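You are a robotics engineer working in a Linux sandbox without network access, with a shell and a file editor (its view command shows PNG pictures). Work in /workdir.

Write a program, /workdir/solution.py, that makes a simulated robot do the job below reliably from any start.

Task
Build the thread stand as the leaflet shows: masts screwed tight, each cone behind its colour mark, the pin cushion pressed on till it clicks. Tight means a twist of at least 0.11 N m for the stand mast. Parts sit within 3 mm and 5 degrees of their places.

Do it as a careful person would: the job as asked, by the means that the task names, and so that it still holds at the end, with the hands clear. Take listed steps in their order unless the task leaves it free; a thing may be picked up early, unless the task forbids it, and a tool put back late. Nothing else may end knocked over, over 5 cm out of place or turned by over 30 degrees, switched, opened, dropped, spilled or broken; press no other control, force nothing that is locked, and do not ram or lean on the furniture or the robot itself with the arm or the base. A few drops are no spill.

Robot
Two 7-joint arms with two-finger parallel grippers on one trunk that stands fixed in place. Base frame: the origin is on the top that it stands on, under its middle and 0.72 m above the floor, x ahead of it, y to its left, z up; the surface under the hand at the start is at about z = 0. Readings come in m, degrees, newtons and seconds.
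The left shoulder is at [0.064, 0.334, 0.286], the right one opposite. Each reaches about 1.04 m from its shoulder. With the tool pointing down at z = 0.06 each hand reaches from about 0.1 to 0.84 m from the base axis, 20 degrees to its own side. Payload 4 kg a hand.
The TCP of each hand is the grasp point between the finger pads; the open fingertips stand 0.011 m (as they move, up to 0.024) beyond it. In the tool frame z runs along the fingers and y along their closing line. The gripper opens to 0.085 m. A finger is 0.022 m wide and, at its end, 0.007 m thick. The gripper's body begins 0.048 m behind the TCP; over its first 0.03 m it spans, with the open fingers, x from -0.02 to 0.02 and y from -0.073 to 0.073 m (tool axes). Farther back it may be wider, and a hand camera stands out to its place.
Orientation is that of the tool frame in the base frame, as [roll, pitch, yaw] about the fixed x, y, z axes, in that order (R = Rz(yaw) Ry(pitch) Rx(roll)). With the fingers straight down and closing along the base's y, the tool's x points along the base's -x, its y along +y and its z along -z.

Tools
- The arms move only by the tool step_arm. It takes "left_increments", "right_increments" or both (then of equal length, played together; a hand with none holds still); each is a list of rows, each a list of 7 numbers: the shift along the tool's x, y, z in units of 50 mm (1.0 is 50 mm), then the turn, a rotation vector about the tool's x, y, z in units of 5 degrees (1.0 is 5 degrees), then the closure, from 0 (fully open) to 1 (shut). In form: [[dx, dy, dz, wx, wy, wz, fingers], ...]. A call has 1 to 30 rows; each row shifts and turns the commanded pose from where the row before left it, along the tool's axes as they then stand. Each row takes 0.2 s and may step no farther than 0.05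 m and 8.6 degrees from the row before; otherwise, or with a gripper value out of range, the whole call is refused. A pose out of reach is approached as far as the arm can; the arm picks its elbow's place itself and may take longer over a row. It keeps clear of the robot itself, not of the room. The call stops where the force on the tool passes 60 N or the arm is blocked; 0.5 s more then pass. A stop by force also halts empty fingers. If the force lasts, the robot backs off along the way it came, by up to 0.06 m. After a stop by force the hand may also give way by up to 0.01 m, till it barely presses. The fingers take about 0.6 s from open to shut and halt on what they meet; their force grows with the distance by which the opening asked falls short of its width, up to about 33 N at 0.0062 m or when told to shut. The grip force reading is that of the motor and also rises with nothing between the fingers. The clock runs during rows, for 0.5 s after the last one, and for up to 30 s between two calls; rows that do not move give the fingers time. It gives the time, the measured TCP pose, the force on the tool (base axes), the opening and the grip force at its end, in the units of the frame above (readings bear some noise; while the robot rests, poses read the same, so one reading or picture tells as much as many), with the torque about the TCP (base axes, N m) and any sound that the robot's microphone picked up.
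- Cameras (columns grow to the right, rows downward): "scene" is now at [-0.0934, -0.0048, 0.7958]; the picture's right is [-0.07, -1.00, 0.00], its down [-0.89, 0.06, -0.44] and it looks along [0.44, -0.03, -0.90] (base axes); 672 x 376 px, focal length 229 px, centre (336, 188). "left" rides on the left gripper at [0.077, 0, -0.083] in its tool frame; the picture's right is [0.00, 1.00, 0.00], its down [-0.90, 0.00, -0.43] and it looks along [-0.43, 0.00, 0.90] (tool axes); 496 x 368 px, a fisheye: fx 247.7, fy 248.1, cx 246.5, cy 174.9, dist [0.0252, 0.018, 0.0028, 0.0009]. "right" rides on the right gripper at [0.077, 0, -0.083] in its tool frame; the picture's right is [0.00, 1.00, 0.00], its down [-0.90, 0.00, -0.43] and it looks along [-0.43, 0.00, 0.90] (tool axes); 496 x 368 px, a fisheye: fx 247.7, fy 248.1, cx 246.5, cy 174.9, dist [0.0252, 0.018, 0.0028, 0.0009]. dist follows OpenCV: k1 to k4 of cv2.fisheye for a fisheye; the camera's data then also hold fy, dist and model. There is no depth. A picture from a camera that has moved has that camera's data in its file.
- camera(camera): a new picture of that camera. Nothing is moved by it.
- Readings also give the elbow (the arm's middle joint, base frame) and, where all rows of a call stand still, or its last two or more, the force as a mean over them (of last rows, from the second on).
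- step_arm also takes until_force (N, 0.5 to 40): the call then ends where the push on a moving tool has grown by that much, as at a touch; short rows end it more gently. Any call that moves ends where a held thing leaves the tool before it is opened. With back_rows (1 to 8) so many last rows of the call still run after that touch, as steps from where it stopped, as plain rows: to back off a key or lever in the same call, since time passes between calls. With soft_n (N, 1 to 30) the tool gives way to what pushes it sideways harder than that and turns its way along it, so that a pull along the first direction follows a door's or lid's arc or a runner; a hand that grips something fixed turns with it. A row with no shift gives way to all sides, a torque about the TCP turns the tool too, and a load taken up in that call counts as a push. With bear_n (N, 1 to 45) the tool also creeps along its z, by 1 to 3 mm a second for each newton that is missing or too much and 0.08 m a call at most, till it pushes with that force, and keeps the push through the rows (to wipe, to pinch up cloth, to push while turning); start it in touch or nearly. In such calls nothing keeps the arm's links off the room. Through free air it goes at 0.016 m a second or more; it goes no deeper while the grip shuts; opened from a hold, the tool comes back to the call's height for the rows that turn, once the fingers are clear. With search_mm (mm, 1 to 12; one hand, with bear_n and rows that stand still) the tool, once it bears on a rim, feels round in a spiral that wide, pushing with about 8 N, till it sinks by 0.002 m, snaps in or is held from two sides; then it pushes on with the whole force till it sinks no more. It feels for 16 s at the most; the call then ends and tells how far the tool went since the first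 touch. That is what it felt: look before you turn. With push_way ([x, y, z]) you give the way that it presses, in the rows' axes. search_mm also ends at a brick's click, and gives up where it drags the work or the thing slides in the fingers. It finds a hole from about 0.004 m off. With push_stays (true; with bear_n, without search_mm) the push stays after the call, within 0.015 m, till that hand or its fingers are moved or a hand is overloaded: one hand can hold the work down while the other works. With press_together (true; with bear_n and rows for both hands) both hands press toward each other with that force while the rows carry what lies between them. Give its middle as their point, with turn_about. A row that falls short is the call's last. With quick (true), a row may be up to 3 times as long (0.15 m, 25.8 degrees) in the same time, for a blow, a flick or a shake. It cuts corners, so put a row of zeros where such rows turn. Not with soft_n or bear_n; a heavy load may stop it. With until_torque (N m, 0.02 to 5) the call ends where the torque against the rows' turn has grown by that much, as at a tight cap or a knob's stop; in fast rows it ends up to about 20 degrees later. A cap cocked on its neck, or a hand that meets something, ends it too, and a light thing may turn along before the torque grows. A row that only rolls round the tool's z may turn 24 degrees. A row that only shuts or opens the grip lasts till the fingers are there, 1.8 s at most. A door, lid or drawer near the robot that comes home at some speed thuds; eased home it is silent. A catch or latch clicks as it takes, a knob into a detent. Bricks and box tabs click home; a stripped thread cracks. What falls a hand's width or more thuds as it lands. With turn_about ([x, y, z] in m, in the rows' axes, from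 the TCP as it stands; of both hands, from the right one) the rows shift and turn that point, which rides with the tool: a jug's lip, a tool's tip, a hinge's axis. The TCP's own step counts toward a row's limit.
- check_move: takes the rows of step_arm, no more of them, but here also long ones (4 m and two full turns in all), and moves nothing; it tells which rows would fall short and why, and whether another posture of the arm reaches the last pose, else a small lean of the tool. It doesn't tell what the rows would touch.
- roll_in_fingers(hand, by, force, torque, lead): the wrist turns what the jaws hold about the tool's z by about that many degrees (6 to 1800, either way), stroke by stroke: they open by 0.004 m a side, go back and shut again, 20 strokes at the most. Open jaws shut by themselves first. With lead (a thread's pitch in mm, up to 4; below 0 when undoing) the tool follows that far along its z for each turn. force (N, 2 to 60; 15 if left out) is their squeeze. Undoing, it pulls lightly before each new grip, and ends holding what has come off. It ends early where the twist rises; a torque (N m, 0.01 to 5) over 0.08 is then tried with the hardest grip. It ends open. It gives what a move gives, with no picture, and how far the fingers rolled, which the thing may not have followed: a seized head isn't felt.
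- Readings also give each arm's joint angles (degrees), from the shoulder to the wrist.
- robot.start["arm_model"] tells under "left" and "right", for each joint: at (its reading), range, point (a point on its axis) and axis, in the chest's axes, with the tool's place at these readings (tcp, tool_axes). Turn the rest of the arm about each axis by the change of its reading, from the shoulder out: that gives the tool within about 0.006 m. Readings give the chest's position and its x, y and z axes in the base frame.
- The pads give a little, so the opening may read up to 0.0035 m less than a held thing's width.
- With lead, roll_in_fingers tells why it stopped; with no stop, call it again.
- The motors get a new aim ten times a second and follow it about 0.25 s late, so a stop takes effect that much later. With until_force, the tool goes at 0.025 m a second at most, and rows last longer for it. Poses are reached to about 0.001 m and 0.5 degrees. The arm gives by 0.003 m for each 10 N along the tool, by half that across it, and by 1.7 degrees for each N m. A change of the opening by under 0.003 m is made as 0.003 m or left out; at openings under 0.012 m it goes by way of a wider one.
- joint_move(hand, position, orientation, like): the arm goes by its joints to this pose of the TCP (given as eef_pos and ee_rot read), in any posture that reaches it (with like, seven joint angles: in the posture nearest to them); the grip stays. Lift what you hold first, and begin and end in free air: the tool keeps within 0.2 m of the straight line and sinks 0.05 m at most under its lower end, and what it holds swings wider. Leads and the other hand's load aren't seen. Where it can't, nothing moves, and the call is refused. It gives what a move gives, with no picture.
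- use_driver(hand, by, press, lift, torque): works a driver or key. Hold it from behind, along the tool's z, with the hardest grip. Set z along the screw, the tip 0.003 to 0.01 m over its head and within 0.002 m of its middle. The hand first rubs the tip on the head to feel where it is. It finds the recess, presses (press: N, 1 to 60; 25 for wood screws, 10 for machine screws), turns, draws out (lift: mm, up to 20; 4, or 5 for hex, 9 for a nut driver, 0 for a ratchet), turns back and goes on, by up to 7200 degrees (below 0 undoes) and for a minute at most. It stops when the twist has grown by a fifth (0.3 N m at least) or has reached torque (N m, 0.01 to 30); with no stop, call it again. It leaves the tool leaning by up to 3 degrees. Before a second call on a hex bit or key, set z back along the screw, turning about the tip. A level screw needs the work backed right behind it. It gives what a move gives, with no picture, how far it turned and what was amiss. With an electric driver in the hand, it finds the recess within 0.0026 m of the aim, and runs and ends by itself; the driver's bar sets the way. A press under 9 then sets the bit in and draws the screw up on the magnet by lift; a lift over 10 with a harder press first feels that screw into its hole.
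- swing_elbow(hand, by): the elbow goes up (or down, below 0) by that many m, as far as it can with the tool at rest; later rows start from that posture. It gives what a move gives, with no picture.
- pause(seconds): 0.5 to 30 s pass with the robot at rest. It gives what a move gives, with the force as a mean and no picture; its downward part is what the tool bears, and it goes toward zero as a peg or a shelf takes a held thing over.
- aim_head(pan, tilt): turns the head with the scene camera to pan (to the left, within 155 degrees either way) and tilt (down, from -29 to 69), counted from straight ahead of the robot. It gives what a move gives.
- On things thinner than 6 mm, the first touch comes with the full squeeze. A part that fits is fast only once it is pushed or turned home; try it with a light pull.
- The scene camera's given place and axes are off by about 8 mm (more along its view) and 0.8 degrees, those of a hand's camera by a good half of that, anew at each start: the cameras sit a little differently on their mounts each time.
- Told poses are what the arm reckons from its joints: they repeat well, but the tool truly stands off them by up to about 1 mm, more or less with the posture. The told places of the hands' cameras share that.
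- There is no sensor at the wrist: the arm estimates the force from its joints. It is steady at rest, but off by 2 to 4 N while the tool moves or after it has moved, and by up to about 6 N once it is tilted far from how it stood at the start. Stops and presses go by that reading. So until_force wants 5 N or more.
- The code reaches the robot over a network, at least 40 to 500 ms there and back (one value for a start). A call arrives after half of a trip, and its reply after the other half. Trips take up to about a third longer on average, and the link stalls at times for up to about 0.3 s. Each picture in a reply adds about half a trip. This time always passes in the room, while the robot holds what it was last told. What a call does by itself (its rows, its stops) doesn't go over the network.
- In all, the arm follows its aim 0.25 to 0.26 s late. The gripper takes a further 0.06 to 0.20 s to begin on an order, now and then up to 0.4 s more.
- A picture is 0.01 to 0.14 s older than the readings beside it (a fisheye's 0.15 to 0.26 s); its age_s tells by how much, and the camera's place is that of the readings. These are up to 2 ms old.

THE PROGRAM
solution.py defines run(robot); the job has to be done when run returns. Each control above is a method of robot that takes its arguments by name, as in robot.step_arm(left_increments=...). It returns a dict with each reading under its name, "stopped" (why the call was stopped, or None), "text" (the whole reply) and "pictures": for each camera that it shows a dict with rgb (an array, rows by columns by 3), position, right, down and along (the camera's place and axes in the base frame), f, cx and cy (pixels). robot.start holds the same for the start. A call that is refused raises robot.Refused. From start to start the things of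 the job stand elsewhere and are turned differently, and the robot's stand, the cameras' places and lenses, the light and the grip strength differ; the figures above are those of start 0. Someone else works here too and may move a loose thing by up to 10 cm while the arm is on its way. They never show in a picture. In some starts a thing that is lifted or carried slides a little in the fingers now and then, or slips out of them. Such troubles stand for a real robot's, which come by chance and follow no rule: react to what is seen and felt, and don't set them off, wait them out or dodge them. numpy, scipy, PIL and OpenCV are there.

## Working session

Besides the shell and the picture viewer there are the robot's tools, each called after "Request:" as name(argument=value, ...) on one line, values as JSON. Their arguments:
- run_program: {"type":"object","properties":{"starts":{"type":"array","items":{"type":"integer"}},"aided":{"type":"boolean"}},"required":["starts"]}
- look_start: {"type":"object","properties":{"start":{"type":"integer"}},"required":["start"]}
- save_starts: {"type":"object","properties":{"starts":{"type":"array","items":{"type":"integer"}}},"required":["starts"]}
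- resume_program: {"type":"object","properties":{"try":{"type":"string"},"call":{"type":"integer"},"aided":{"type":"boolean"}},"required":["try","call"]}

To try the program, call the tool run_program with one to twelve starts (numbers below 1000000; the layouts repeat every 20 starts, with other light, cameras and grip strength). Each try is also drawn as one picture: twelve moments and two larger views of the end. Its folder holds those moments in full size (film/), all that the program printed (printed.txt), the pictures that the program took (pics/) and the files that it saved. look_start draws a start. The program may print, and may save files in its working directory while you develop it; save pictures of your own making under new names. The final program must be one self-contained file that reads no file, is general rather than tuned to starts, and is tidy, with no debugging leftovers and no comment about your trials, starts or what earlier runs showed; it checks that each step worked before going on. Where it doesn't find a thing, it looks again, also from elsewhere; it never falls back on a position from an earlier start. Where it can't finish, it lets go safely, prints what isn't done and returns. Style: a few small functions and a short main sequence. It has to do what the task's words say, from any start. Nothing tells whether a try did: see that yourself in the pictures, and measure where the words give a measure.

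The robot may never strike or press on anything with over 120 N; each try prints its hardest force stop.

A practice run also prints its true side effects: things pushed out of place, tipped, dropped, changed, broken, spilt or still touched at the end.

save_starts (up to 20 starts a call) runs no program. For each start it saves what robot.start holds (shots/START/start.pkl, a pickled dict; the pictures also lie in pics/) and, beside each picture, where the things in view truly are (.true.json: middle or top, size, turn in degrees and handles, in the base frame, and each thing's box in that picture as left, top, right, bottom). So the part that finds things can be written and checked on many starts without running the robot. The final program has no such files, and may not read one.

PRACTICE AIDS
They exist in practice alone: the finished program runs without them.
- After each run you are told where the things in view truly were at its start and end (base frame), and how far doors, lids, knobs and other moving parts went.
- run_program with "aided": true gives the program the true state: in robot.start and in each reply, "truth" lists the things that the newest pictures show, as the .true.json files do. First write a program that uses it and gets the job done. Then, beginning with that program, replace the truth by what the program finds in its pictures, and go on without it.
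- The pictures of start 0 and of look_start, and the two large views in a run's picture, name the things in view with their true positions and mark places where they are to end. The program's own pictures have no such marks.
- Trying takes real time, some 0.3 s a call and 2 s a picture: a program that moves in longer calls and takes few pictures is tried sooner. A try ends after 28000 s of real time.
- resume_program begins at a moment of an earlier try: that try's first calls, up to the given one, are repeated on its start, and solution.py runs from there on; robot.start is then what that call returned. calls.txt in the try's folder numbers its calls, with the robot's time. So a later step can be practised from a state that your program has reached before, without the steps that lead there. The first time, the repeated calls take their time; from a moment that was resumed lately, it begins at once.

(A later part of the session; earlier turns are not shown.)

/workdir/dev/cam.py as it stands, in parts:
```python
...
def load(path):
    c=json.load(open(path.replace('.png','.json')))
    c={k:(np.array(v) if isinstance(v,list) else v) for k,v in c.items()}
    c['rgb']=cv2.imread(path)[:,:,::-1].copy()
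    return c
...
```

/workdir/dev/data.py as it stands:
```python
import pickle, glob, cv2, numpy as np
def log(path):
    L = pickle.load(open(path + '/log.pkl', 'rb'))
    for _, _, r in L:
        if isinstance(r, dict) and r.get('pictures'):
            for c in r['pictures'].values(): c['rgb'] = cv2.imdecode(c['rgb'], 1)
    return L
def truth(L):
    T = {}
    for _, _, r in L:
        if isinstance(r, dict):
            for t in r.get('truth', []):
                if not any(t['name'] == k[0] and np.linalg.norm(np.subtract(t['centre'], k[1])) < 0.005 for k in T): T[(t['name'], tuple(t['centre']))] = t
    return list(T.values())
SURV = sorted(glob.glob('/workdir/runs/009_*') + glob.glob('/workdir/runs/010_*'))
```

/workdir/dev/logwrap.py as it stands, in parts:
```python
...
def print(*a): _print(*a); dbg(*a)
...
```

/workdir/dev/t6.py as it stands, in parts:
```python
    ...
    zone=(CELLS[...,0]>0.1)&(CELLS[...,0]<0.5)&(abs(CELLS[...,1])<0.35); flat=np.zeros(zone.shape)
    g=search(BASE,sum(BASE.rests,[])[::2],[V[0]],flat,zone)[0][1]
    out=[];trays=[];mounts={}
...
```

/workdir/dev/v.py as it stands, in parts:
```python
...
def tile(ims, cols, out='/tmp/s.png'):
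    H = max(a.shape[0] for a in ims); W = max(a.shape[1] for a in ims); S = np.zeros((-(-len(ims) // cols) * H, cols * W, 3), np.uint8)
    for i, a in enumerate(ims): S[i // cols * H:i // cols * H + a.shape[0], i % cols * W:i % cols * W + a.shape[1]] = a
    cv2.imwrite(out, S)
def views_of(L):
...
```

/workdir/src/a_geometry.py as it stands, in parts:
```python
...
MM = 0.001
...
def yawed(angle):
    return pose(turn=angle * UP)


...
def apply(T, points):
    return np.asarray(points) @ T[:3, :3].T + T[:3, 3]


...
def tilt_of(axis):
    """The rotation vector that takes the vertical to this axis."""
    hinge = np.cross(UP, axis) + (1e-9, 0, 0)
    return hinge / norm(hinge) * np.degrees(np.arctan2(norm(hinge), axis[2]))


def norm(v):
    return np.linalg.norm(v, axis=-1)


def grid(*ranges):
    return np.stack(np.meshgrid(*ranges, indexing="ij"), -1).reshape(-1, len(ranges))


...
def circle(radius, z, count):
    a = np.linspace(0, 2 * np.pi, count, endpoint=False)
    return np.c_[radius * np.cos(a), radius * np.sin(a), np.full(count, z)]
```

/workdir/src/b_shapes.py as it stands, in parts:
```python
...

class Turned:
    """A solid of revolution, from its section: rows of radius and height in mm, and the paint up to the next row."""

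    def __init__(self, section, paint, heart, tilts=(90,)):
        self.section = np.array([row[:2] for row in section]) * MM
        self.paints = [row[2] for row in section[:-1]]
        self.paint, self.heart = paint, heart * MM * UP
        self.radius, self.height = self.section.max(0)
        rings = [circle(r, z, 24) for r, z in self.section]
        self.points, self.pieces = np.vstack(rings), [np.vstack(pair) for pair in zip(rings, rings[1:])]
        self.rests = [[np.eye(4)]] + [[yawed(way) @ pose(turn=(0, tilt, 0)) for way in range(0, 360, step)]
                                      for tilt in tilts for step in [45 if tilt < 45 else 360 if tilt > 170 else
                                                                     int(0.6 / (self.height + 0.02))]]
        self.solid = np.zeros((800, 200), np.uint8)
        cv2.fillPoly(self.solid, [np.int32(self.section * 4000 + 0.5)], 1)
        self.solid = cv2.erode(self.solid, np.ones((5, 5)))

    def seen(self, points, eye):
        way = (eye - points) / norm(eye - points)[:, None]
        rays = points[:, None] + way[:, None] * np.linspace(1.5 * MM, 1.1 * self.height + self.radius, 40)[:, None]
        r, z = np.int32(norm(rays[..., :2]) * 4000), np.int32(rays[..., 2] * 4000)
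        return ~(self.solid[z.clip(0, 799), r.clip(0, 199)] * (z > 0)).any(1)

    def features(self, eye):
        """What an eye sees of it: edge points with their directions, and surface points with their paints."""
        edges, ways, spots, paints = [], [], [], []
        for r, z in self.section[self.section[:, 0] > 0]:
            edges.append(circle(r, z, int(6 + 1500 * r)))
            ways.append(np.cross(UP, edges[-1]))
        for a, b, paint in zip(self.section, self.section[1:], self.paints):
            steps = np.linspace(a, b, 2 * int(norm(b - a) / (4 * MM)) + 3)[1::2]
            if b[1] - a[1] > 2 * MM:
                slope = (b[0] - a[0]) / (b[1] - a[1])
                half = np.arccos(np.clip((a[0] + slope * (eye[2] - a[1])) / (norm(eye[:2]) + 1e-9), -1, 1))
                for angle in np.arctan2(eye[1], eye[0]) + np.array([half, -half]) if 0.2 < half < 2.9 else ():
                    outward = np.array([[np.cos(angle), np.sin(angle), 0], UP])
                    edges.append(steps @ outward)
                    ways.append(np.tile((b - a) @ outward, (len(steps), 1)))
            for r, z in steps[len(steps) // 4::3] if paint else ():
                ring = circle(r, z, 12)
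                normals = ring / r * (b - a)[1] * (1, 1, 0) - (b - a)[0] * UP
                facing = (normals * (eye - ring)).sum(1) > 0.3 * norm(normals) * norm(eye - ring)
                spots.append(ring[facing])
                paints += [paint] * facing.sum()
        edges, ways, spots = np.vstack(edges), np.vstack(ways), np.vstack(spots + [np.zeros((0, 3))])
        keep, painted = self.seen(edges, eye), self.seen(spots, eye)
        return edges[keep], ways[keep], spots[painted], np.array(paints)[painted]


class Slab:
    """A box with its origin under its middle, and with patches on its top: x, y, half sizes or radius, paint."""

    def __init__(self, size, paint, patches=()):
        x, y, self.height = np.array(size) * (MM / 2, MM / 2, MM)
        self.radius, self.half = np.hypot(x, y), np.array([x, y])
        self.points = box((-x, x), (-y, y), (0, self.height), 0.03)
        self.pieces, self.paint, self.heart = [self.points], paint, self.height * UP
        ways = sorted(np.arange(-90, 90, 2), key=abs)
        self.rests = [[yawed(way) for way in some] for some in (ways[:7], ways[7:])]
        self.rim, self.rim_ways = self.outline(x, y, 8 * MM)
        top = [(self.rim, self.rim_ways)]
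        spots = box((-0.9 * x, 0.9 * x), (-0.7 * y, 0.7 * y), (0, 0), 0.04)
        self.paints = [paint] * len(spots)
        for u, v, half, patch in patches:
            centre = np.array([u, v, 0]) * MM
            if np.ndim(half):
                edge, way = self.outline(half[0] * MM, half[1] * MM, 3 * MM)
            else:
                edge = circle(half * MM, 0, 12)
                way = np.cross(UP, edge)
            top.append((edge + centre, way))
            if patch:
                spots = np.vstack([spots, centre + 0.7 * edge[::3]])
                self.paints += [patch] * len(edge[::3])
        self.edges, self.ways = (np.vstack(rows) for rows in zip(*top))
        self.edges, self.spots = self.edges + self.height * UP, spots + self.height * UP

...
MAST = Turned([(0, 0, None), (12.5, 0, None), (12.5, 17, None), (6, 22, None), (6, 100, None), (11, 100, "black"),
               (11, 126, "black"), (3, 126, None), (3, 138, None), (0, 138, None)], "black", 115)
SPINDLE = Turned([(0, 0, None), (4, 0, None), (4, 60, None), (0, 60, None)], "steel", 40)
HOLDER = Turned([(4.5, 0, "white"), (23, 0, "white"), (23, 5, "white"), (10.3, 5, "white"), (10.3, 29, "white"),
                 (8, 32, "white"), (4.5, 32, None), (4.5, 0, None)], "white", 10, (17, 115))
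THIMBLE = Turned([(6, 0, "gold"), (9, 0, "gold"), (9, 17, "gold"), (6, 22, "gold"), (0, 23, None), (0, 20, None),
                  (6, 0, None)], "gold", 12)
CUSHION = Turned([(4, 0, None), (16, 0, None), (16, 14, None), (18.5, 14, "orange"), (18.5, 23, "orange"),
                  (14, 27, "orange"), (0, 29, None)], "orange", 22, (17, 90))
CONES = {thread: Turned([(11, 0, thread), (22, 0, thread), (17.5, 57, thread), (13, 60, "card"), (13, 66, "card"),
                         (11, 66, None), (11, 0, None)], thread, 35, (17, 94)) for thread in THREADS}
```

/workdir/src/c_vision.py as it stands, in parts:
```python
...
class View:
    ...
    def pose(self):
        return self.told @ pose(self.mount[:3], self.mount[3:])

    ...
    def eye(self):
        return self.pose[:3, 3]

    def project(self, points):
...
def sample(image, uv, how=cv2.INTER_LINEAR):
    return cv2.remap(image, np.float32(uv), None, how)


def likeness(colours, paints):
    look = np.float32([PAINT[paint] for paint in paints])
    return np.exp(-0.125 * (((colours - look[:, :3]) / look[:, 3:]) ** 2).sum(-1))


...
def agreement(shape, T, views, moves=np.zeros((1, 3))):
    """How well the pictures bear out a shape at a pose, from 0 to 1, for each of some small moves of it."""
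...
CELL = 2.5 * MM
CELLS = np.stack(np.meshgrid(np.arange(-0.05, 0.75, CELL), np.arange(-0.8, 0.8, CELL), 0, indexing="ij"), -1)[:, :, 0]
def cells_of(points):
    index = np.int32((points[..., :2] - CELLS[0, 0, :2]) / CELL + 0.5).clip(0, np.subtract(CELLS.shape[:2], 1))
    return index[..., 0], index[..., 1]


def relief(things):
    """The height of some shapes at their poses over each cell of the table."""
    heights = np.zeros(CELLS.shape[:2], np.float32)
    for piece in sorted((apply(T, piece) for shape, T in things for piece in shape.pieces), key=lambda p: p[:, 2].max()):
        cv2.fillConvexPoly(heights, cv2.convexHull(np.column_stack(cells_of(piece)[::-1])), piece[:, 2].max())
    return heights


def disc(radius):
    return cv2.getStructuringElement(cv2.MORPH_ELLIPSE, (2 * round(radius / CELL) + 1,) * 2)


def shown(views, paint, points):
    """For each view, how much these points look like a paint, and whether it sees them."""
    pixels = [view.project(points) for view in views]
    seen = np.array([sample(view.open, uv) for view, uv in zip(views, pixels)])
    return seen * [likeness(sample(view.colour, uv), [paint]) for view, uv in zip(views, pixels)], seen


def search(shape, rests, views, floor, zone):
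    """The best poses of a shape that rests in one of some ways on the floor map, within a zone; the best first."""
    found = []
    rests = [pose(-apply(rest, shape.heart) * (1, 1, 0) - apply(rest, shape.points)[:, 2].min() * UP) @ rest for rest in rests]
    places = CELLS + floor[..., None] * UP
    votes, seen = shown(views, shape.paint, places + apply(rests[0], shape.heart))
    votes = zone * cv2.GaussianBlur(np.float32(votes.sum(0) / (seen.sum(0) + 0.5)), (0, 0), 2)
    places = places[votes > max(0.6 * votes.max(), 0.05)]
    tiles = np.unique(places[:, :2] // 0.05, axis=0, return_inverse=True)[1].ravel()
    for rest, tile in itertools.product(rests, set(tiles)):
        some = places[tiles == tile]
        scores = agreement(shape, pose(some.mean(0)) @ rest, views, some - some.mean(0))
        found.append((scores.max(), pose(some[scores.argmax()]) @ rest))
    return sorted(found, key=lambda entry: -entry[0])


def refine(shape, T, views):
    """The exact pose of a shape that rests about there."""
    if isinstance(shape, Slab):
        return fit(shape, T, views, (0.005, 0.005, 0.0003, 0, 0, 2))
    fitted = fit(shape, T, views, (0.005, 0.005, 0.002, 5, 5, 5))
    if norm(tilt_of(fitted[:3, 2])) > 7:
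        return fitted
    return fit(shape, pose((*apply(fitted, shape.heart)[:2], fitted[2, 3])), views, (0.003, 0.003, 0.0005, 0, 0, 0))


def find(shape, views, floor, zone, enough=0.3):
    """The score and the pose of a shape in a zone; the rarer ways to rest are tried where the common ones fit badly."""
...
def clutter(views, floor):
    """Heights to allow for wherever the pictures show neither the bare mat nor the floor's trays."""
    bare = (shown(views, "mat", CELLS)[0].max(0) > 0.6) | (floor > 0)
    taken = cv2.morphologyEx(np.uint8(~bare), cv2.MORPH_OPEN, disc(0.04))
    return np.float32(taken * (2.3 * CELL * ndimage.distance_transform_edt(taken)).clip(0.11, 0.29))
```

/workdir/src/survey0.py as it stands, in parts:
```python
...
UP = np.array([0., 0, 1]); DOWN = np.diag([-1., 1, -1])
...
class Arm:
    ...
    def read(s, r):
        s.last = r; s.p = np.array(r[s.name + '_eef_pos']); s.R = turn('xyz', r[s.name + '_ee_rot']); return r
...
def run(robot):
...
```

View /tmp/s.png

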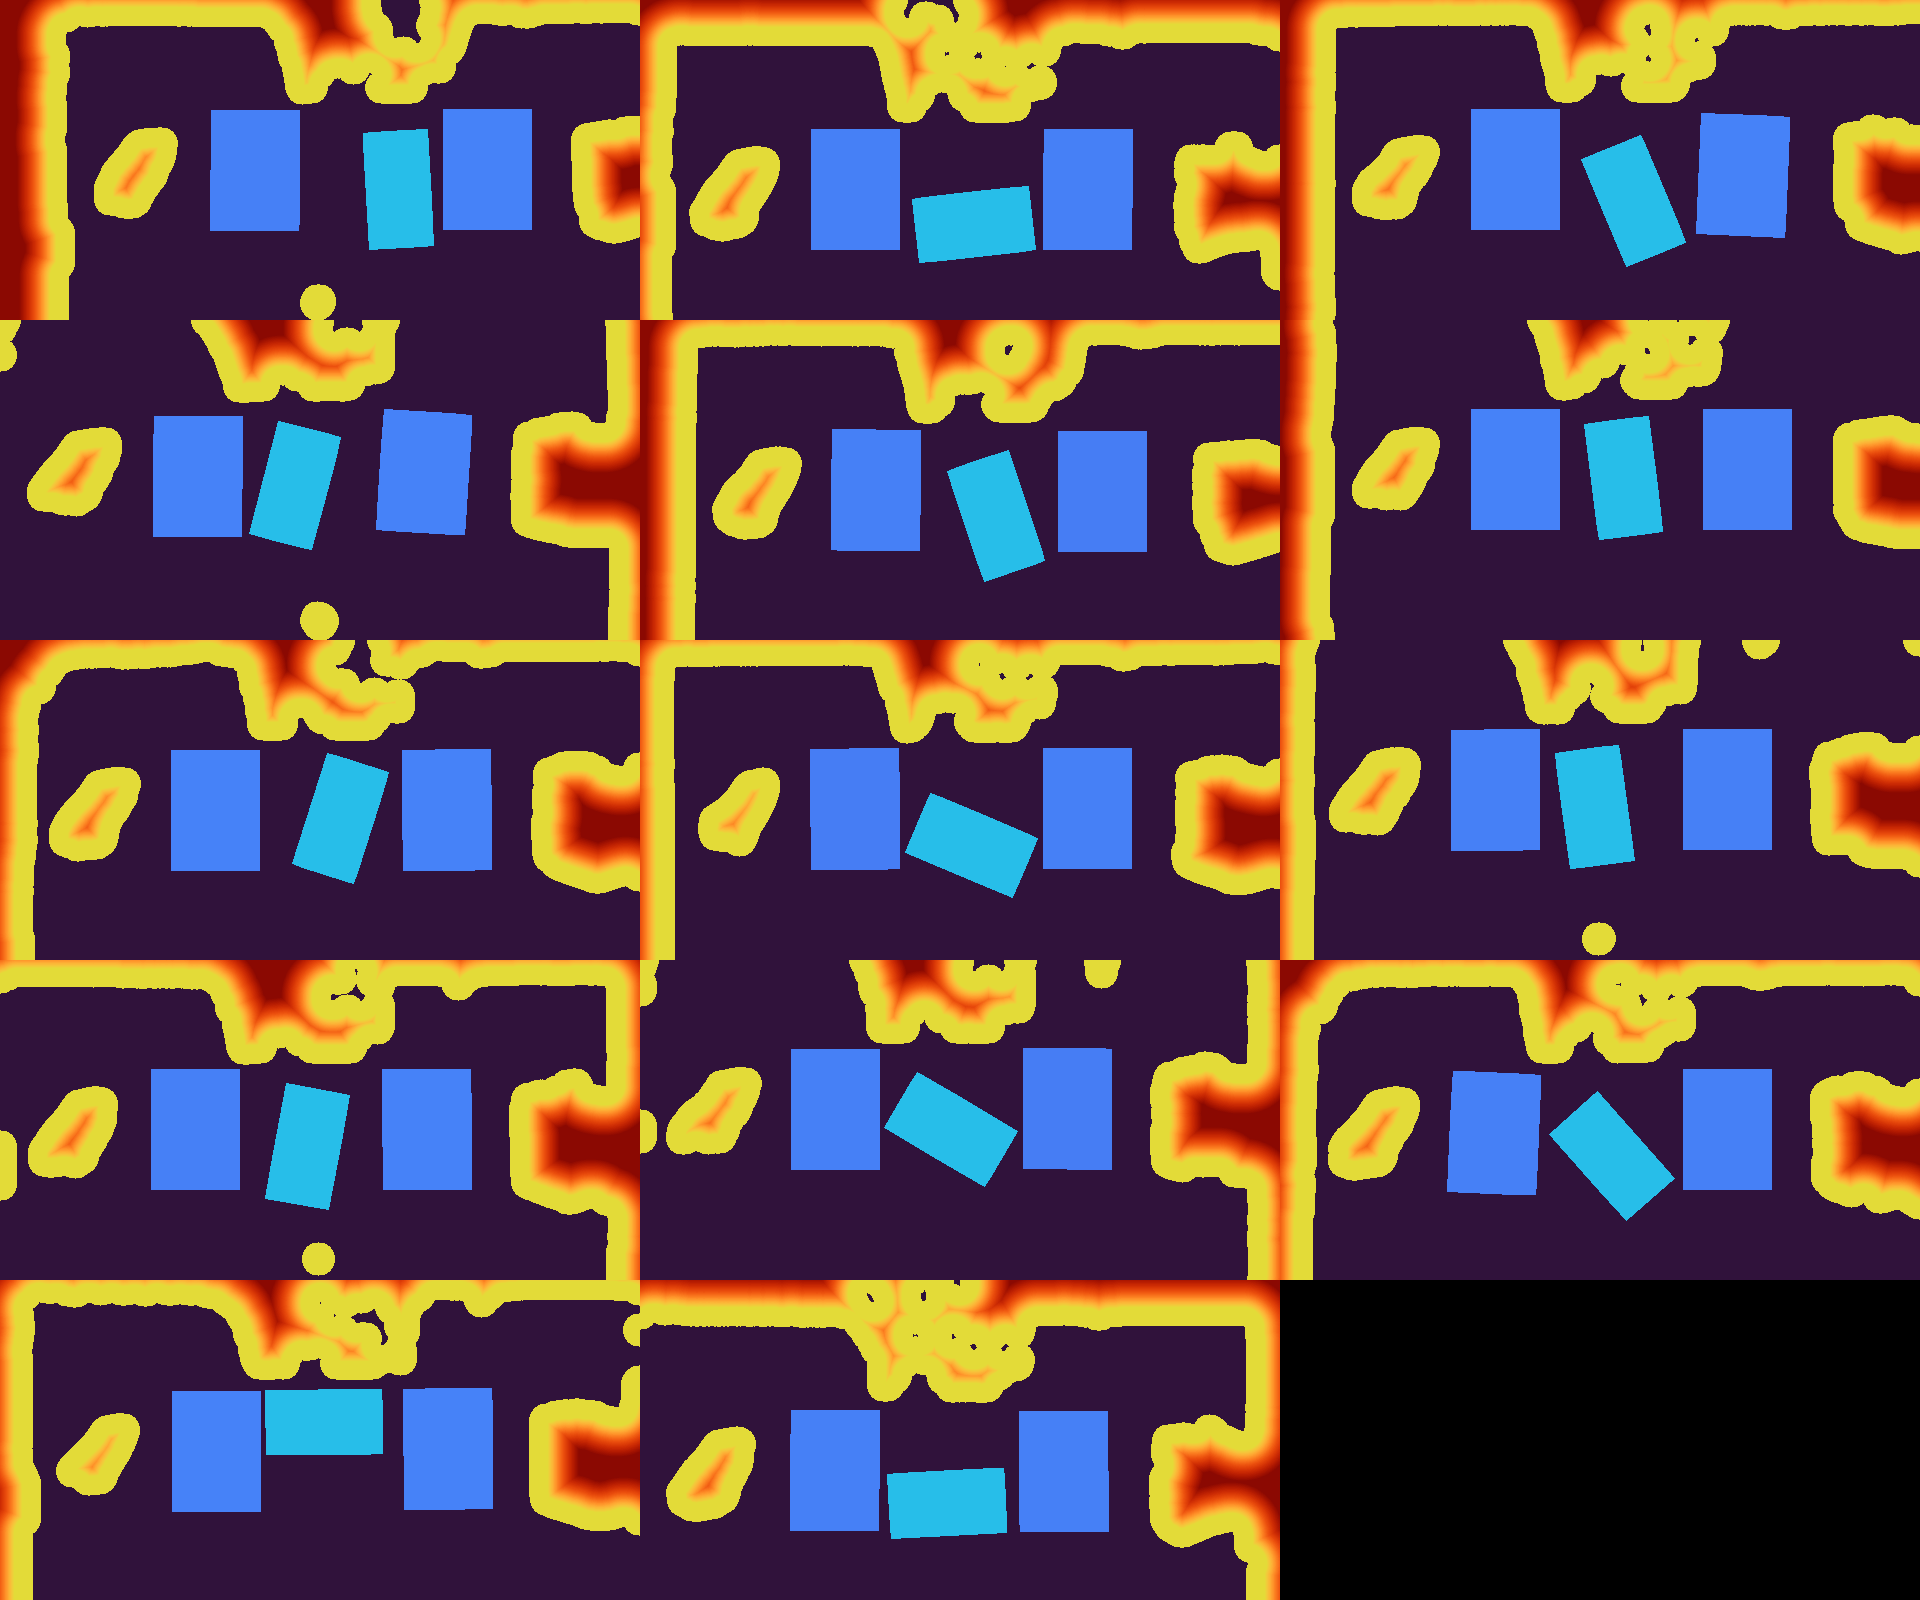

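```bash
cd /workdir; python3 - <<'E'
s=open('/workdir/src/c_vision.py').read()
a=s.index('def shown('); b=s.index('def search(')
s=s[:a]+'''def shown(views, paint, points):
    """How much a map of points looks like a paint in the views that see them."""
    votes, count = 0, 0.5
    for view in views:
        uv = view.project(points)
        seen = sample(view.open, uv)
        votes, count = votes + seen * likeness(sample(view.colour, uv), [paint]), count + seen
    return cv2.GaussianBlur(votes / count, (0, 0), 2)


'''+s[b:]
s=s.replace('''    votes, seen = shown(views, shape.paint, places + apply(rests[0], shape.heart))
    votes = zone * cv2.GaussianBlur(np.float32(votes.sum(0) / (seen.sum(0) + 0.5)), (0, 0), 2)
''','''    votes = zone * shown(views, shape.paint, places + apply(rests[0], shape.heart))
''')
s=s.replace('''(shown(views, "mat", CELLS)[0].max(0) > 0.6)''','''(shown(views, "mat", CELLS) > 0.3)''')
open('/workdir/src/c_vision.py','w').write(s)
E
sed -i 's/sum(BASE.rests,\[\])\[::2\]/sum(BASE.rests,[])/' dev/t6.py
cat > dev/t7.py <<'E'
from v import *
S=pickle.load(open('/tmp/surv.pkl','rb'))
want=[('stand mast',MAST,'right',2),*[('twist cone',CONES[c],'right',1) for c in THREADS],('pin cushion',CUSHION,'right',1),('thimble',THIMBLE,'right',1),('thread guide bar',BAR,'left',1),('rack',RACK,'left',1),('cone holder',HOLDER,'left',4),('spindle',SPINDLE,'left',4)]
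for d in SURV[int(sys.argv[1])::2]:
    L = log(d); T = truth(L); V = views_of(L); s=S[d]; things=[]; t0=time.time()
    for v in V:
        if v.name!='scene': v.mount[:]=s['mounts'][v.name]
    out=[]
    for name,shape,h,n in want:
        vs=[v for v in V if v.name==h][:6]; t=time.time(); o=name[:8]
        floor=s['floor']+(0.008 if shape is BAR else 0)
        for k in range(n+1):
            zone=(s['clutter']==0)&(s['floor']<0.015)&(cv2.dilate(relief([x for x in things if not(shape is SPINDLE and x[0] is RACK)]),disc(0.005))==0)&(CELLS[...,1]*(1 if h=='left' else -1)>0)&(CELLS[...,0]>0.03)&(abs(CELLS[...,1])<0.62)
            if k==n and (shape in (BAR,RACK,SPINDLE)): sc,P=find(shape,vs,floor,zone,-1)
            else: sc,P=find(shape,vs,floor,zone)
            if P is None: o+=' none'; continue
            c=apply(P,shape.height/2*UP); m=[x for x in T if x['name']==name]
            if k<n:
                things.append((shape,P))
                if m:
                    x=min(m,key=lambda x:norm(c-x['centre'])); e=norm(c-x['centre'])*1e3; dt=norm(tilt_of(P[:3,2]))-x['tilt']
                    o+=' %.2f'%sc+('(%.0fmm,%.0f/%d)'%(e,dt,x['tilt']) if e>2.5 or abs(dt)>3 or x['tilt'] else '')
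                else: o+=' %.2f'%sc
            else: o+=' [%.2f]'%sc
        out.append(o)
    print(d[-2:],' | '.join(out),round(time.time()-t0),flush=True)
E
cd dev; export OMP_NUM_THREADS=1 OPENBLAS_NUM_THREADS=1; python3 t6.py | cut -c1-150 | tail -3; (timeout 280 python3 t7.py 0 > /tmp/a.txt 2>&1 & timeout 280 python3 t7.py 1 > /tmp/b.txt 2>&1; wait); cat /tmp/a.txt /tmp/b.txt
```

```text
33 0.74 [0.32 0.15] 0.1 tray 0.43 [315.85 262.63  -0.31] -2.4 0.73 [-0.25 -0.34] -0.2 tray 0.54 [ 325.08 -319.34   -0.32] 0.1 18
35 0.87 [-0.54 -0.22] -0.3 tray 0.44 [324.37 260.02  -0.7 ] 0.2 0.86 [ 0.36 -0.36] 0.1 tray 0.53 [ 325.5  -319.77   -0.26] 0.4 22
36 0.75 [-0.27  2.52] -0.3 tray 0.52 [272.69 311.55  -0.32] -0.3 0.72 [0.85 1.24] 0.1 tray 0.61 [ 270.14 -261.2    -0.32] 0.2 20
Still running in the background as job /tmp/bash_jobs.1000/1a0124922825 (pid 2937).
```

View /tmp/s.png

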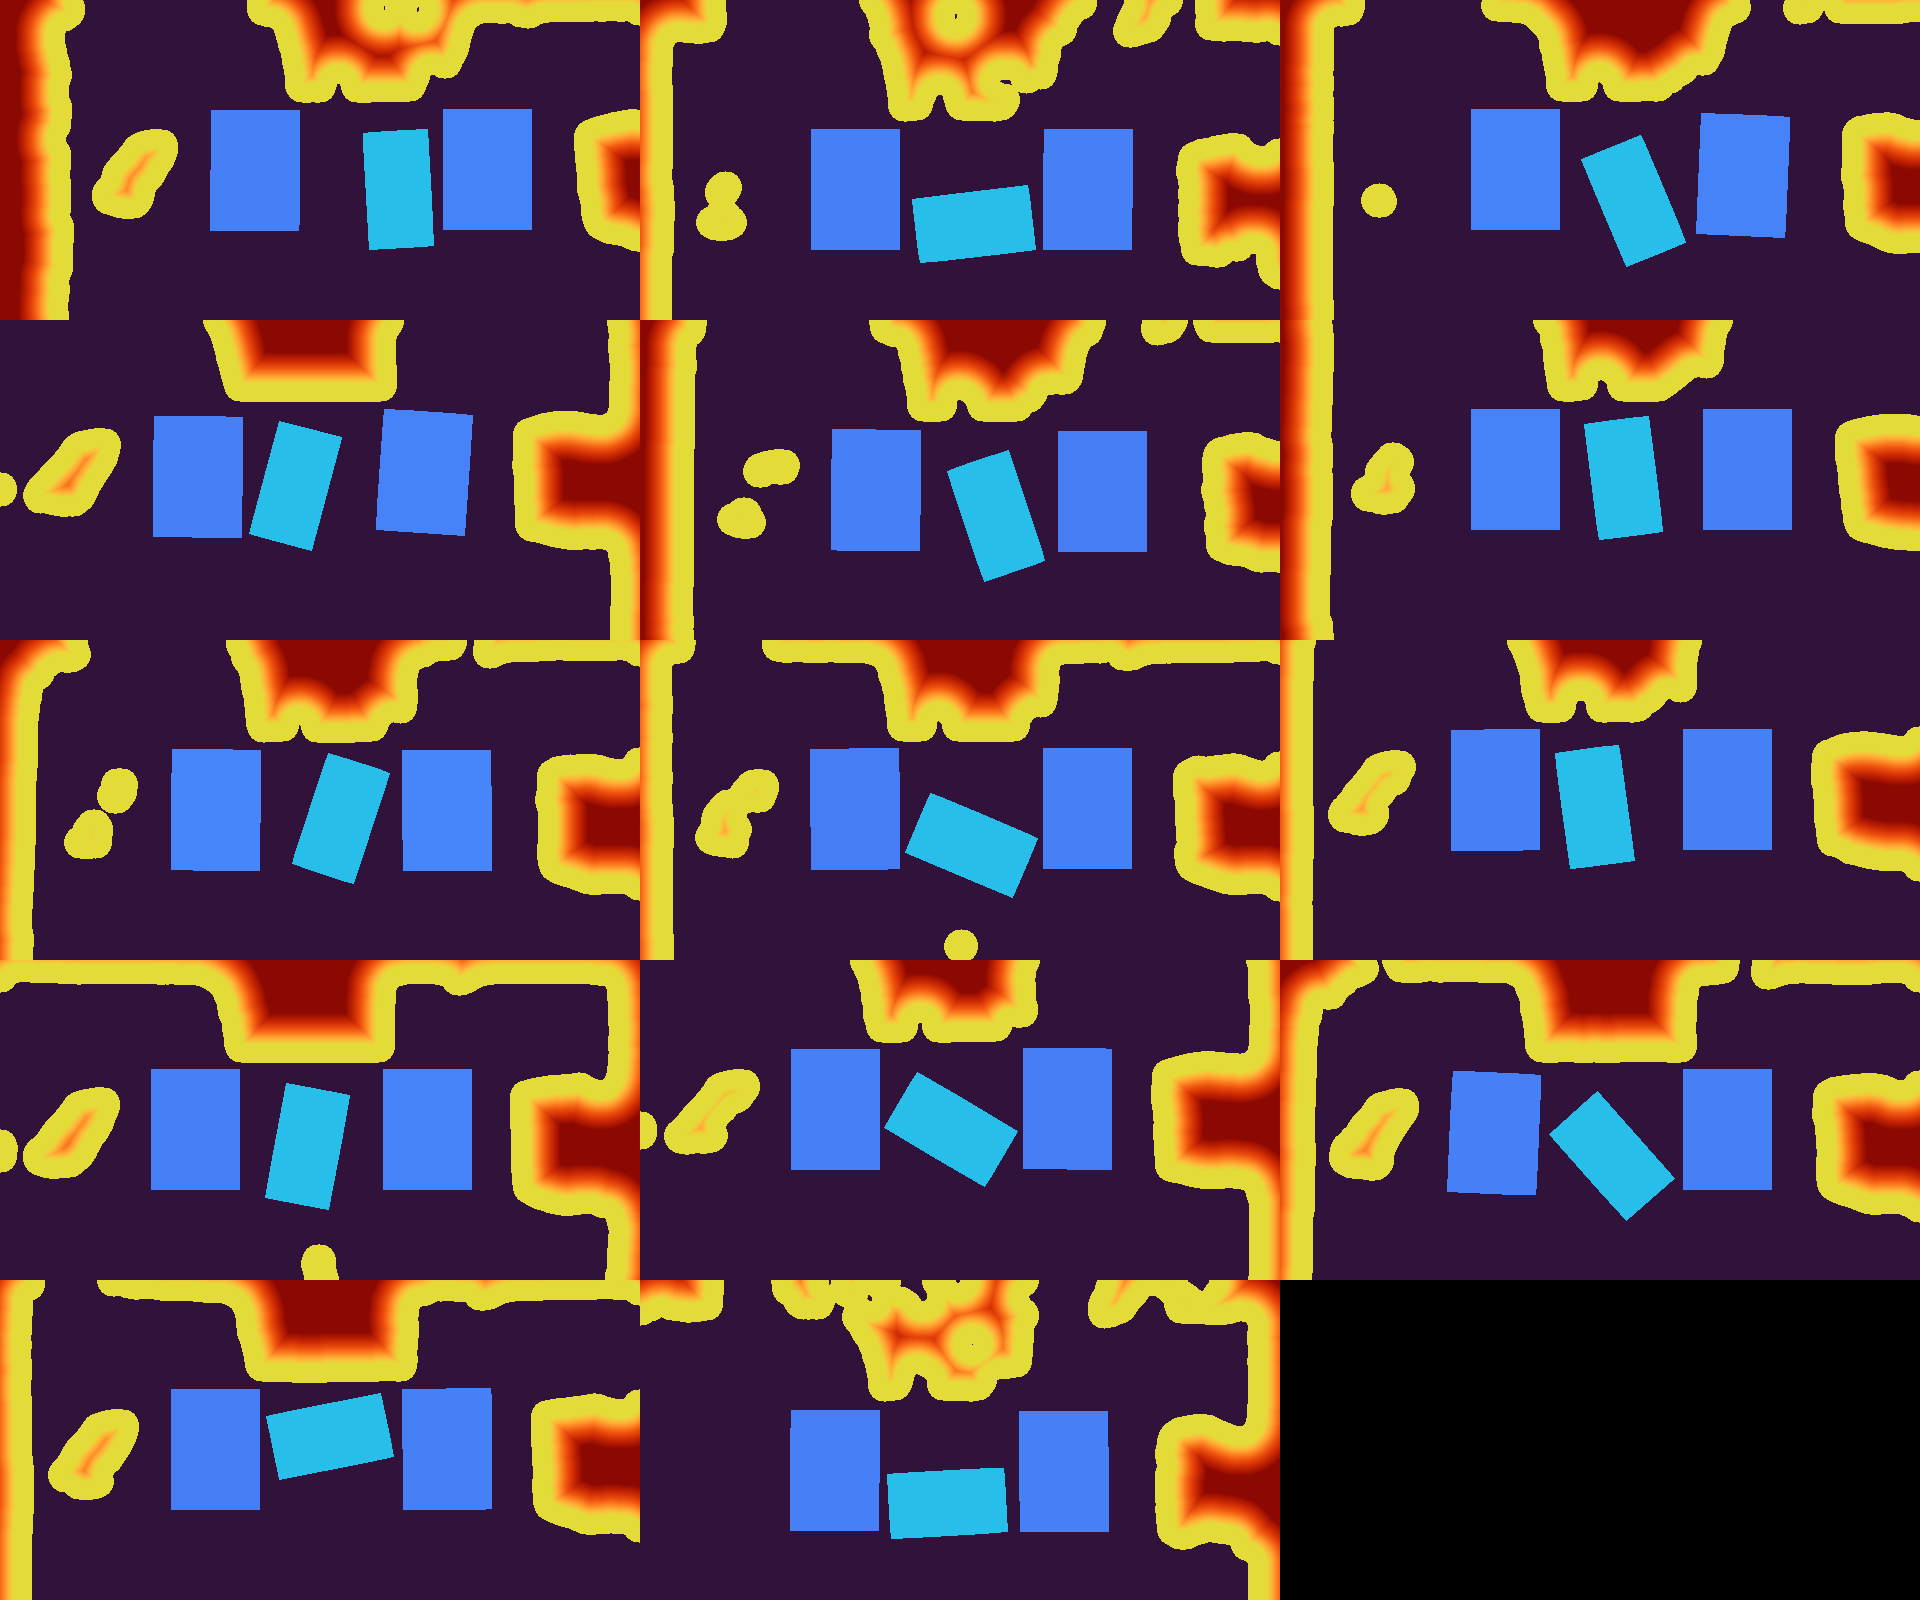

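```bash
cat /tmp/a.txt /tmp/b.txt
```

```text
(no output)
```

```bash
cd /workdir/dev; export OMP_NUM_THREADS=1 OPENBLAS_NUM_THREADS=1; cat > t8.py <<'E'
from v import *
import cProfile,pstats
S=pickle.load(open('/tmp/surv.pkl','rb')); d=SURV[9]; s=S[d]; V=views_of(log(d))
for v in V:
    if v.name!='scene': v.mount[:]=s['mounts'][v.name]
for name,shape,h in [('mast',MAST,'right'),('cream',CONES['cream'],'right'),('red',CONES['red'],'right'),('cushion',CUSHION,'right'),('thimble',THIMBLE,'right'),('bar',BAR,'left'),('holder',HOLDER,'left'),('spindle',SPINDLE,'left')]:
    vs=[v for v in V if v.name==h][:6]
    zone=(s['clutter']==0)&(s['floor']<0.015)&(CELLS[...,1]*(1 if h=='left' else -1)>0)&(CELLS[...,0]>0.03)&(abs(CELLS[...,1])<0.62)
    t=time.time(); f=search(shape,shape.rests[0],vs,s['floor'],zone); t1=time.time(); T=refine(shape,f[0][1],vs)
    print(name,len(f),[len(r) for r in shape.rests],round(t1-t,1),round(time.time()-t1,2),np.array([x[0] for x in f[:6]]))
cProfile.run('search(HOLDER,HOLDER.rests[1],vs,s["floor"],zone)','/tmp/p'); pstats.Stats('/tmp/p').sort_stats('cumtime').print_stats(14)
E
python3 t8.py | cut -c1-150
```

```text
mast 32 [1, 120] 0.5 0.18 [0.43 0.42 0.2  0.15 0.12 0.11]
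cream 30 [1, 8, 60] 0.6 0.19 [0.25 0.04 0.04 0.04 0.04 0.04]
red 4 [1, 8, 60] 0.2 0.19 [0.52 0.4  0.   0.  ]
cushion 2 [1, 8, 30] 0.2 0.15 [0.28 0.24]
thimble 25 [1, 28] 0.4 0.07 [0.21 0.19 0.18 0.14 0.14 0.13]
bar 224 [7, 83] 2.1 0.03 [0.24 0.22 0.2  0.16 0.15 0.15]
holder 36 [1, 8, 33] 0.6 0.19 [0.53 0.49 0.49 0.45 0.39 0.34]
spindle 66 [1, 52] 0.4 0.08 [0.34 0.32 0.31 0.3  0.3  0.29]
Wed Dec 30 09:44:01 2026    /tmp/p

         4195614 function calls in 5.270 seconds

   Ordered by: cumulative time
   List reduced from 156 to 14 due to restriction <14>

   ncalls  tottime  percall  cumtime  percall filename:lineno(function)
        1    0.000    0.000    5.270    5.270 {built-in method builtins.exec}
        1    0.000    0.000    5.270    5.270 <string>:1(<module>)
        1    0.012    0.012    5.270    5.270 <string>:370(search)
      280    0.085    0.000    5.108    0.018 <string>:279(agreement)
     1680    0.034    0.000    4.077    0.002 <string>:266(sight)
     1680    0.448    0.000    3.627    0.002 <string>:118(features)
     3360    0.444    0.000    0.998    0.000 <string>:112(seen)
    26880    0.136    0.000    0.920    0.000 <string>:68(circle)
    58806    0.046    0.000    0.807    0.000 <string>:55(norm)
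   113422    0.704    0.000    0.704    0.000 {method 'reduce' of 'numpy.ufunc' objects}
     6726    0.199    0.000    0.503    0.000 <string>:237(project)
```

```bash
cd /workdir; python3 - <<'E'
s=open('src/b_shapes.py').read()
a=s.index('class Turned:'); b=s.index('class Slab:')
s=s[:a]+'''class Turned:
    """A solid of revolution, from its section: rows of radius and height in mm, and the paint up to the next row.

    `paint` is what it is known by from afar, and `tilts` are the ways in which it may rest other than upright.
    """

    def __init__(self, section, paint, tilts):
        corners, paints = np.array([row[:2] for row in section]) * MM, [row[2] for row in section]
        self.radius, self.height = corners.max(0)
        self.pieces = [np.vstack([circle(*a, 24), circle(*b, 24)]) for a, b in zip(corners, corners[1:])]
        self.points, self.paint = np.vstack(self.pieces), paint
        self.core = np.vstack([piece for piece, own in zip(self.pieces, paints) if own == paint] or self.pieces)
        self.rests = [[np.eye(4)]]
        for tilt in tilts:
            count = 1 + int(np.sin(np.radians(tilt)) * (20 + 500 * self.height))
            self.rests.append([yawed(360 * k / count) @ pose(turn=(0, tilt, 0)) for k in range(count)])
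        self.solid = np.zeros((800, 200), np.uint8)
        cv2.fillPoly(self.solid, [np.int32(corners * 4000 + 0.5)], 1)
        self.solid = cv2.erode(self.solid, np.ones((5, 5)))
        self.rims = np.vstack([circle(r, z, int(6 + 1500 * r)) for r, z in corners if r > 0])
        skin = [(*point, *(b - a) / norm(b - a), own) for a, b, own in zip(corners, corners[1:], paints)
                for point in np.linspace(a, b, 2 * int(norm(b - a) / (4 * MM)) + 3)[1::2]]
        self.walls = np.array([row[:4] for row in skin if row[3] > 0.5])
        painted = [row for row in skin if row[4]][::2]
        self.spots = np.vstack([circle(r, z, 12) for r, z, *_ in painted] + [np.zeros((0, 3))])
        self.normals = np.vstack([circle(dz, -dr, 12) for _, _, dr, dz, _ in painted] + [np.zeros((0, 3))])
        self.paints = np.repeat([row[4] for row in painted], 12)

    def seen(self, points, eye):
        way = (eye - points) / norm(eye - points)[:, None]
        rays = points[:, None] + way[:, None] * np.linspace(1.5 * MM, 1.1 * self.height + self.radius, 40)[:, None]
        r, z = np.int32(np.hypot(rays[..., 0], rays[..., 1]) * 4000), np.int32(rays[..., 2] * 4000)
        return ~(self.solid[z.clip(0, 799), r.clip(0, 199)] * (z > 0)).any(1)

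    def features(self, eye):
        """What an eye sees of it: edge points with their directions, and surface points with their paints."""
        r, z, dr, dz = self.walls.T
        reach = (r + dr / dz * (eye[2] - z)) / (norm(eye[:2]) + 1e-9)
        r, z, dr, dz, reach = np.tile(np.c_[self.walls, reach][abs(reach) < 0.97], (2, 1)).T
        angle = np.arctan2(eye[1], eye[0]) + np.arccos(reach) * np.repeat([1, -1], len(reach) // 2)
        edges = np.vstack([self.rims, np.c_[r * np.cos(angle), r * np.sin(angle), z]])
        ways = np.vstack([np.cross(UP, self.rims), np.c_[dr * np.cos(angle), dr * np.sin(angle), dz]])
        keep = self.seen(edges, eye)
        facing = (self.normals * (eye - self.spots)).sum(1) > 0.3 * norm(eye - self.spots)
        facing[facing] = self.seen(self.spots[facing], eye)
        return edges[keep], ways[keep], self.spots[facing], self.paints[facing]


'''+s[b:]
s=s.replace('''        self.pieces, self.paint, self.heart = [self.points], paint, self.height * UP
''','''        self.pieces, self.paint, self.core = [self.points], paint, self.points[self.points[:, 2] == self.height]
''')
s=s.replace('"black", 115)','"black", (90,))').replace('"steel", 40)','"steel", (90,))').replace('"white", 10, (17, 115))','"white", (17, 115))').replace('"gold", 12)','"gold", (90,))').replace('"orange", 22, (17, 90))','"orange", (17, 90))').replace('thread, 35, (17, 94))','thread, (17, 94))')
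open('src/b_shapes.py','w').write(s)
s=open('src/c_vision.py').read()
a=s.index('def search('); b=s.index('def refine(')
s=s[:a]+'''def search(shape, rests, views, floor, zone):
    """The best poses of a shape that rests in one of some ways on the floor map, within a zone; the best first."""
    rests = [pose(-apply(rest, shape.core).mean(0) * (1, 1, 0) - apply(rest, shape.points)[:, 2].min() * UP) @ rest
             for rest in rests]
    places = CELLS + floor[..., None] * UP
    votes = shown(views, shape.paint, places + apply(rests[0], shape.core).mean(0))
    moves, found = CELL * grid(range(-4, 5), range(-4, 5), [0]), []
    for rest in rests:
        outline = np.int32(np.round(apply(rest, shape.core)[:, 1::-1] / CELL))
        kernel = np.zeros((2 * abs(outline).max() + 1,) * 2, np.float32)
        cv2.fillConvexPoly(kernel, cv2.convexHull(outline + len(kernel) // 2), 1)
        covered = zone * cv2.filter2D(votes, -1, kernel / kernel.sum())
        peaks = (covered == cv2.dilate(covered, np.ones((9, 9)))) & (covered > max(0.5 * covered.max(), 0.03))
        for place in places[peaks][np.argsort(-covered[peaks])[:4 + 8 // len(rests)]]:
            scores = agreement(shape, pose(place) @ rest, views, moves) * zone[cells_of(place + moves)]
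            found.append((scores.max(), pose(place + moves[scores.argmax()]) @ rest))
    return sorted(found, key=lambda entry: -entry[0])


'''+s[b:]
s=s.replace("apply(fitted, shape.heart)[:2]","apply(fitted, shape.core.mean(0))[:2]")
s=s.replace('''(shown(views, "mat", CELLS) > 0.3)''','''(shown(views, "mat", CELLS) > 0.45)''')
open('src/c_vision.py','w').write(s)
s=open('src/a_geometry.py').read()
s=s.replace("return np.linalg.norm(v, axis=-1)","return np.sqrt(np.einsum(\"...i,...i\", v, v))")
open('src/a_geometry.py','w').write(s)
E
cd dev; export OMP_NUM_THREADS=1 OPENBLAS_NUM_THREADS=1;  python3 t8.py | cut -c1-150 | head -22; (timeout 250 python3 t7.py 0 > /tmp/a.txt 2>&1 & timeout 250 python3 t6.py > /tmp/b.txt 2>&1; wait); cat /tmp/a.txt;  cut -c1-150 /tmp/b.txt
```

```text
mast 12 [1, 90] 0.2 0.11 [0.45 0.42 0.2  0.09 0.06 0.04]
cream 9 [1, 16, 53] 0.2 0.12 [0.41 0.04 0.04 0.02 0.02 0.02]
red 3 [1, 16, 53] 0.2 0.12 [0.5  0.09 0.03]
cushion 4 [1, 11, 35] 0.2 0.1 [0.3  0.03 0.03 0.01]
thimble 12 [1, 32] 0.2 0.04 [0.22 0.18 0.13 0.12 0.1  0.1 ]
bar 19 [7, 83] 0.3 0.04 [0.25 0.22 0.2  0.15 0.14 0.11]
holder 12 [1, 11, 33] 0.2 0.11 [0.52 0.5  0.48 0.34 0.14 0.03]
spindle 12 [1, 51] 0.2 0.03 [0.21 0.17 0.15 0.12 0.06 0.02]
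Wed Dec 30 09:44:37 2026    /tmp/p

         157799 function calls in 0.625 seconds

   Ordered by: cumulative time
   List reduced from 159 to 14 due to restriction <14>

   ncalls  tottime  percall  cumtime  percall filename:lineno(function)
        1    0.000    0.000    0.625    0.625 {built-in method builtins.exec}
        1    0.000    0.000    0.624    0.624 <string>:1(<module>)
        1    0.010    0.010    0.624    0.624 <string>:369(search)
       44    0.013    0.000    0.417    0.009 <string>:278(agreement)
      264    0.005    0.000    0.229    0.001 <string>:265(sight)
      264    0.016    0.000    0.169    0.001 <string>:129(features)
t0 stand ma 0.44 0.38 [0.19] | twist co 0.52 [0.11] | twist co 0.51 [0.09] | twist co 0.48 [0.13] | twist co 0.54 [0.17] | pin cush 0.44(4mm,0/0) [0.04] | thimble 0.42 [0.24] | thread g 0.59 [0.15] | rack 0.57 [0.25] | cone hol 0.56(3mm,0/0) 0.54(3mm,0/0) 0.53(3mm,0/0) 0.49(1mm,8/0) [0.17] | spindle 0.37(314mm,92/0) 0.36(291mm,92/0) 0.37(105mm,95/0) 0.33(258mm,87/0) [0.12] 48
21 stand ma 0.48 0.47 [0.16] | twist co 0.54 [0.10] | twist co 0.53(3mm,0/0) [0.07] | twist co 0.45 [0.24] | twist co 0.14(141mm,95/0) [0.13] | pin cush 0.58(4mm,0/0) [0.04] | thimble 0.40 [0.21] | thread g 0.61 [0.15] | rack 0.56 [0.24] | cone hol 0.56 0.54 0.51 0.43(1mm,-1/14) [0.19] | spindle 0.29(248mm,87/0) 0.23(159mm,90/0) 0.28(144mm,96/0) 0.22(180mm,87/0) [0.19] 52
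23 stand ma 0.46 0.46 [0.21] | twist co 0.56 [0.10] | twist co 0.54 [0.07] | twist co 0.48 [0.23] | twist co 0.56 [0.14] | pin cush 0.58(6mm,0/0) [0.04] | thimble 0.48 [0.24] | thread g 0.60 [0.16] | rack 0.55 [0.21] | cone hol 0.56 0.53 0.53 0.40(3mm,-14/14) [0.19] | spindle 0.41(104mm,91/0) 0.27(173mm,90/0) 0.26(162mm,89/0) 0.30(141mm,88/0) [0.20] 45
26 stand ma 0.40 0.32 [0.25] | twist co 0.44(3mm,0/0) [0.10] | twist co 0.44(3mm,0/0) [0.10] | twist co 0.41 [0.18] | twist co 0.19(155mm,87/0) [0.11] | pin cush 0.44 [0.05] | thimble 0.42 [0.22] | thread g 0.49 [0.11] | rack 0.43 [0.19] | cone hol 0.41(4mm,-1/15) 0.40(4mm,-2/20) 0.39(3mm,0/0) 0.38(3mm,0/0) [0.16] | spindle 0.26(267mm,87/0) 0.30(132mm,91/0) 0.28(176mm,90/0) 0.26(158mm,0/0) [0.25] 48
29 stand ma 0.44 0.43 [0.19] | twist co 0.11(323mm,94/0) [0.08] | twist co 0.47 [0.10] | twist co 0.50 [0.22] | twist co 0.53 [0.16] | pin cush 0.62 [0.07] | thimble 0.45 [0.29] | thread g 0.65 [0.15] | rack 0.55 [0.25] | cone hol 0.61 0.59 0.58 0.29(5mm,-22/22) [0.21] | spindle 0.32(179mm,0/0) 0.31(216mm,0/0) 0.34(206mm,0/0) 0.42(106mm,88/0) [0.26] 49
t0 0.79 [-0.59  0.08] -0.7 tray 0.52 [322.49 160.2   -0.38] -0.5 0.82 [ 0.42 -0.46] 0.2 tray 0.5 [ 325.61 -420.16   -0.03] 0.2 5
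t4 0.78 [-0.19  0.29] 0.0 tray 0.5 [274.63 259.6   -0.53] 0.0 0.69 [-0.43 -1.04] -0.4 tray 0.59 [ 274.73 -321.12   -0.4 ] -0.2 5
21 0.75 [0.61 0.26] -0.1 tray 0.5 [324.71 209.74  -0.1 ] 0.1 0.72 [ 1.58 -0.66] -0.3 tray 0.56 [ 310.11 -359.67   -0.19] -2.5 5
22 0.77 [-0.48 -0.19] 0.2 tray 0.52 [356.79 304.16  -0.44] -0.6 0.8 [-0.61 -1.47] 0.0 tray 0.52 [ 367.97 -262.06   -0.19] -3.9 4
23 0.72 [-0.29  0.03] -0.1 tray 0.52 [323.1 208.9  -0.4] -0.4 0.71 [0.87 0.44] 0.5 tray 0.57 [ 319.21 -358.05   -0.82] -0.2 5
25 0.74 [-0.91  1.09] 0.2 tray 0.51 [373.94 209.63  -0.1 ] -0.0 0.74 [-0.43  0.24] 0.3 tray 0.52 [ 375.12 -369.15   -0.42] 0.0 4
26 0.77 [-1.15  0.18] 0.2 tray 0.4 [323.64 259.32   0.15] -0.5 0.78 [-2.18  0.79] 0.8 tray 0.5 [ 323.02 -318.63    0.2 ] 0.3 4
27 0.79 [ 0.79 -0.21] 0.5 tray 0.47 [325.79 261.06  -0.66] 0.3 0.77 [0.69 0.47] 0.1 tray 0.58 [ 326.59 -319.45   -0.47] -0.1 5
29 0.78 [-1.77  0.2 ] -0.2 tray 0.45 [373.68 260.06  -0.43] 0.1 0.72 [-0.34  0.16] -0.3 tray 0.52 [ 374.85 -319.82   -0.3 ] -0.0 5
30 0.8 [-0.45  0.65] 0.2 tray 0.45 [324.45 309.89  -0.32] -0.2 0.79 [-0.26  0.93] 0.3 tray 0.52 [ 325.33 -268.88   -0.23] -0.0 5
32 0.78 [-0.06 -0.26] -0.1 tray 0.48 [374.95 309.59  -0.29] 0.2 0.77 [0.12 1.27] -0.3 tray 0.54 [ 376.41 -269.35   -0.71] -0.1 5
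33 0.74 [0.32 0.15] 0.1 tray 0.43 [315.85 262.63  -0.31] -2.4 0.73 [-0.25 -0.34] -0.2 tray 0.54 [ 325.08 -319.34   -0.32] 0.1 5
35 0.87 [-0.54 -0.22] -0.3 tray 0.44 [324.36 260.02  -0.7 ] 0.2 0.86 [ 0.36 -0.36] 0.1 tray 0.53 [ 325.5  -319.77   -0.26] 0.4 5
36 0.75 [-0.27  2.52] -0.3 tray 0.52 [272.69 311.55  -0.32] -0.3 0.72 [0.85 1.24] 0.1 tray 0.61 [ 270.14 -261.22   -0.33] 0.2 5
```

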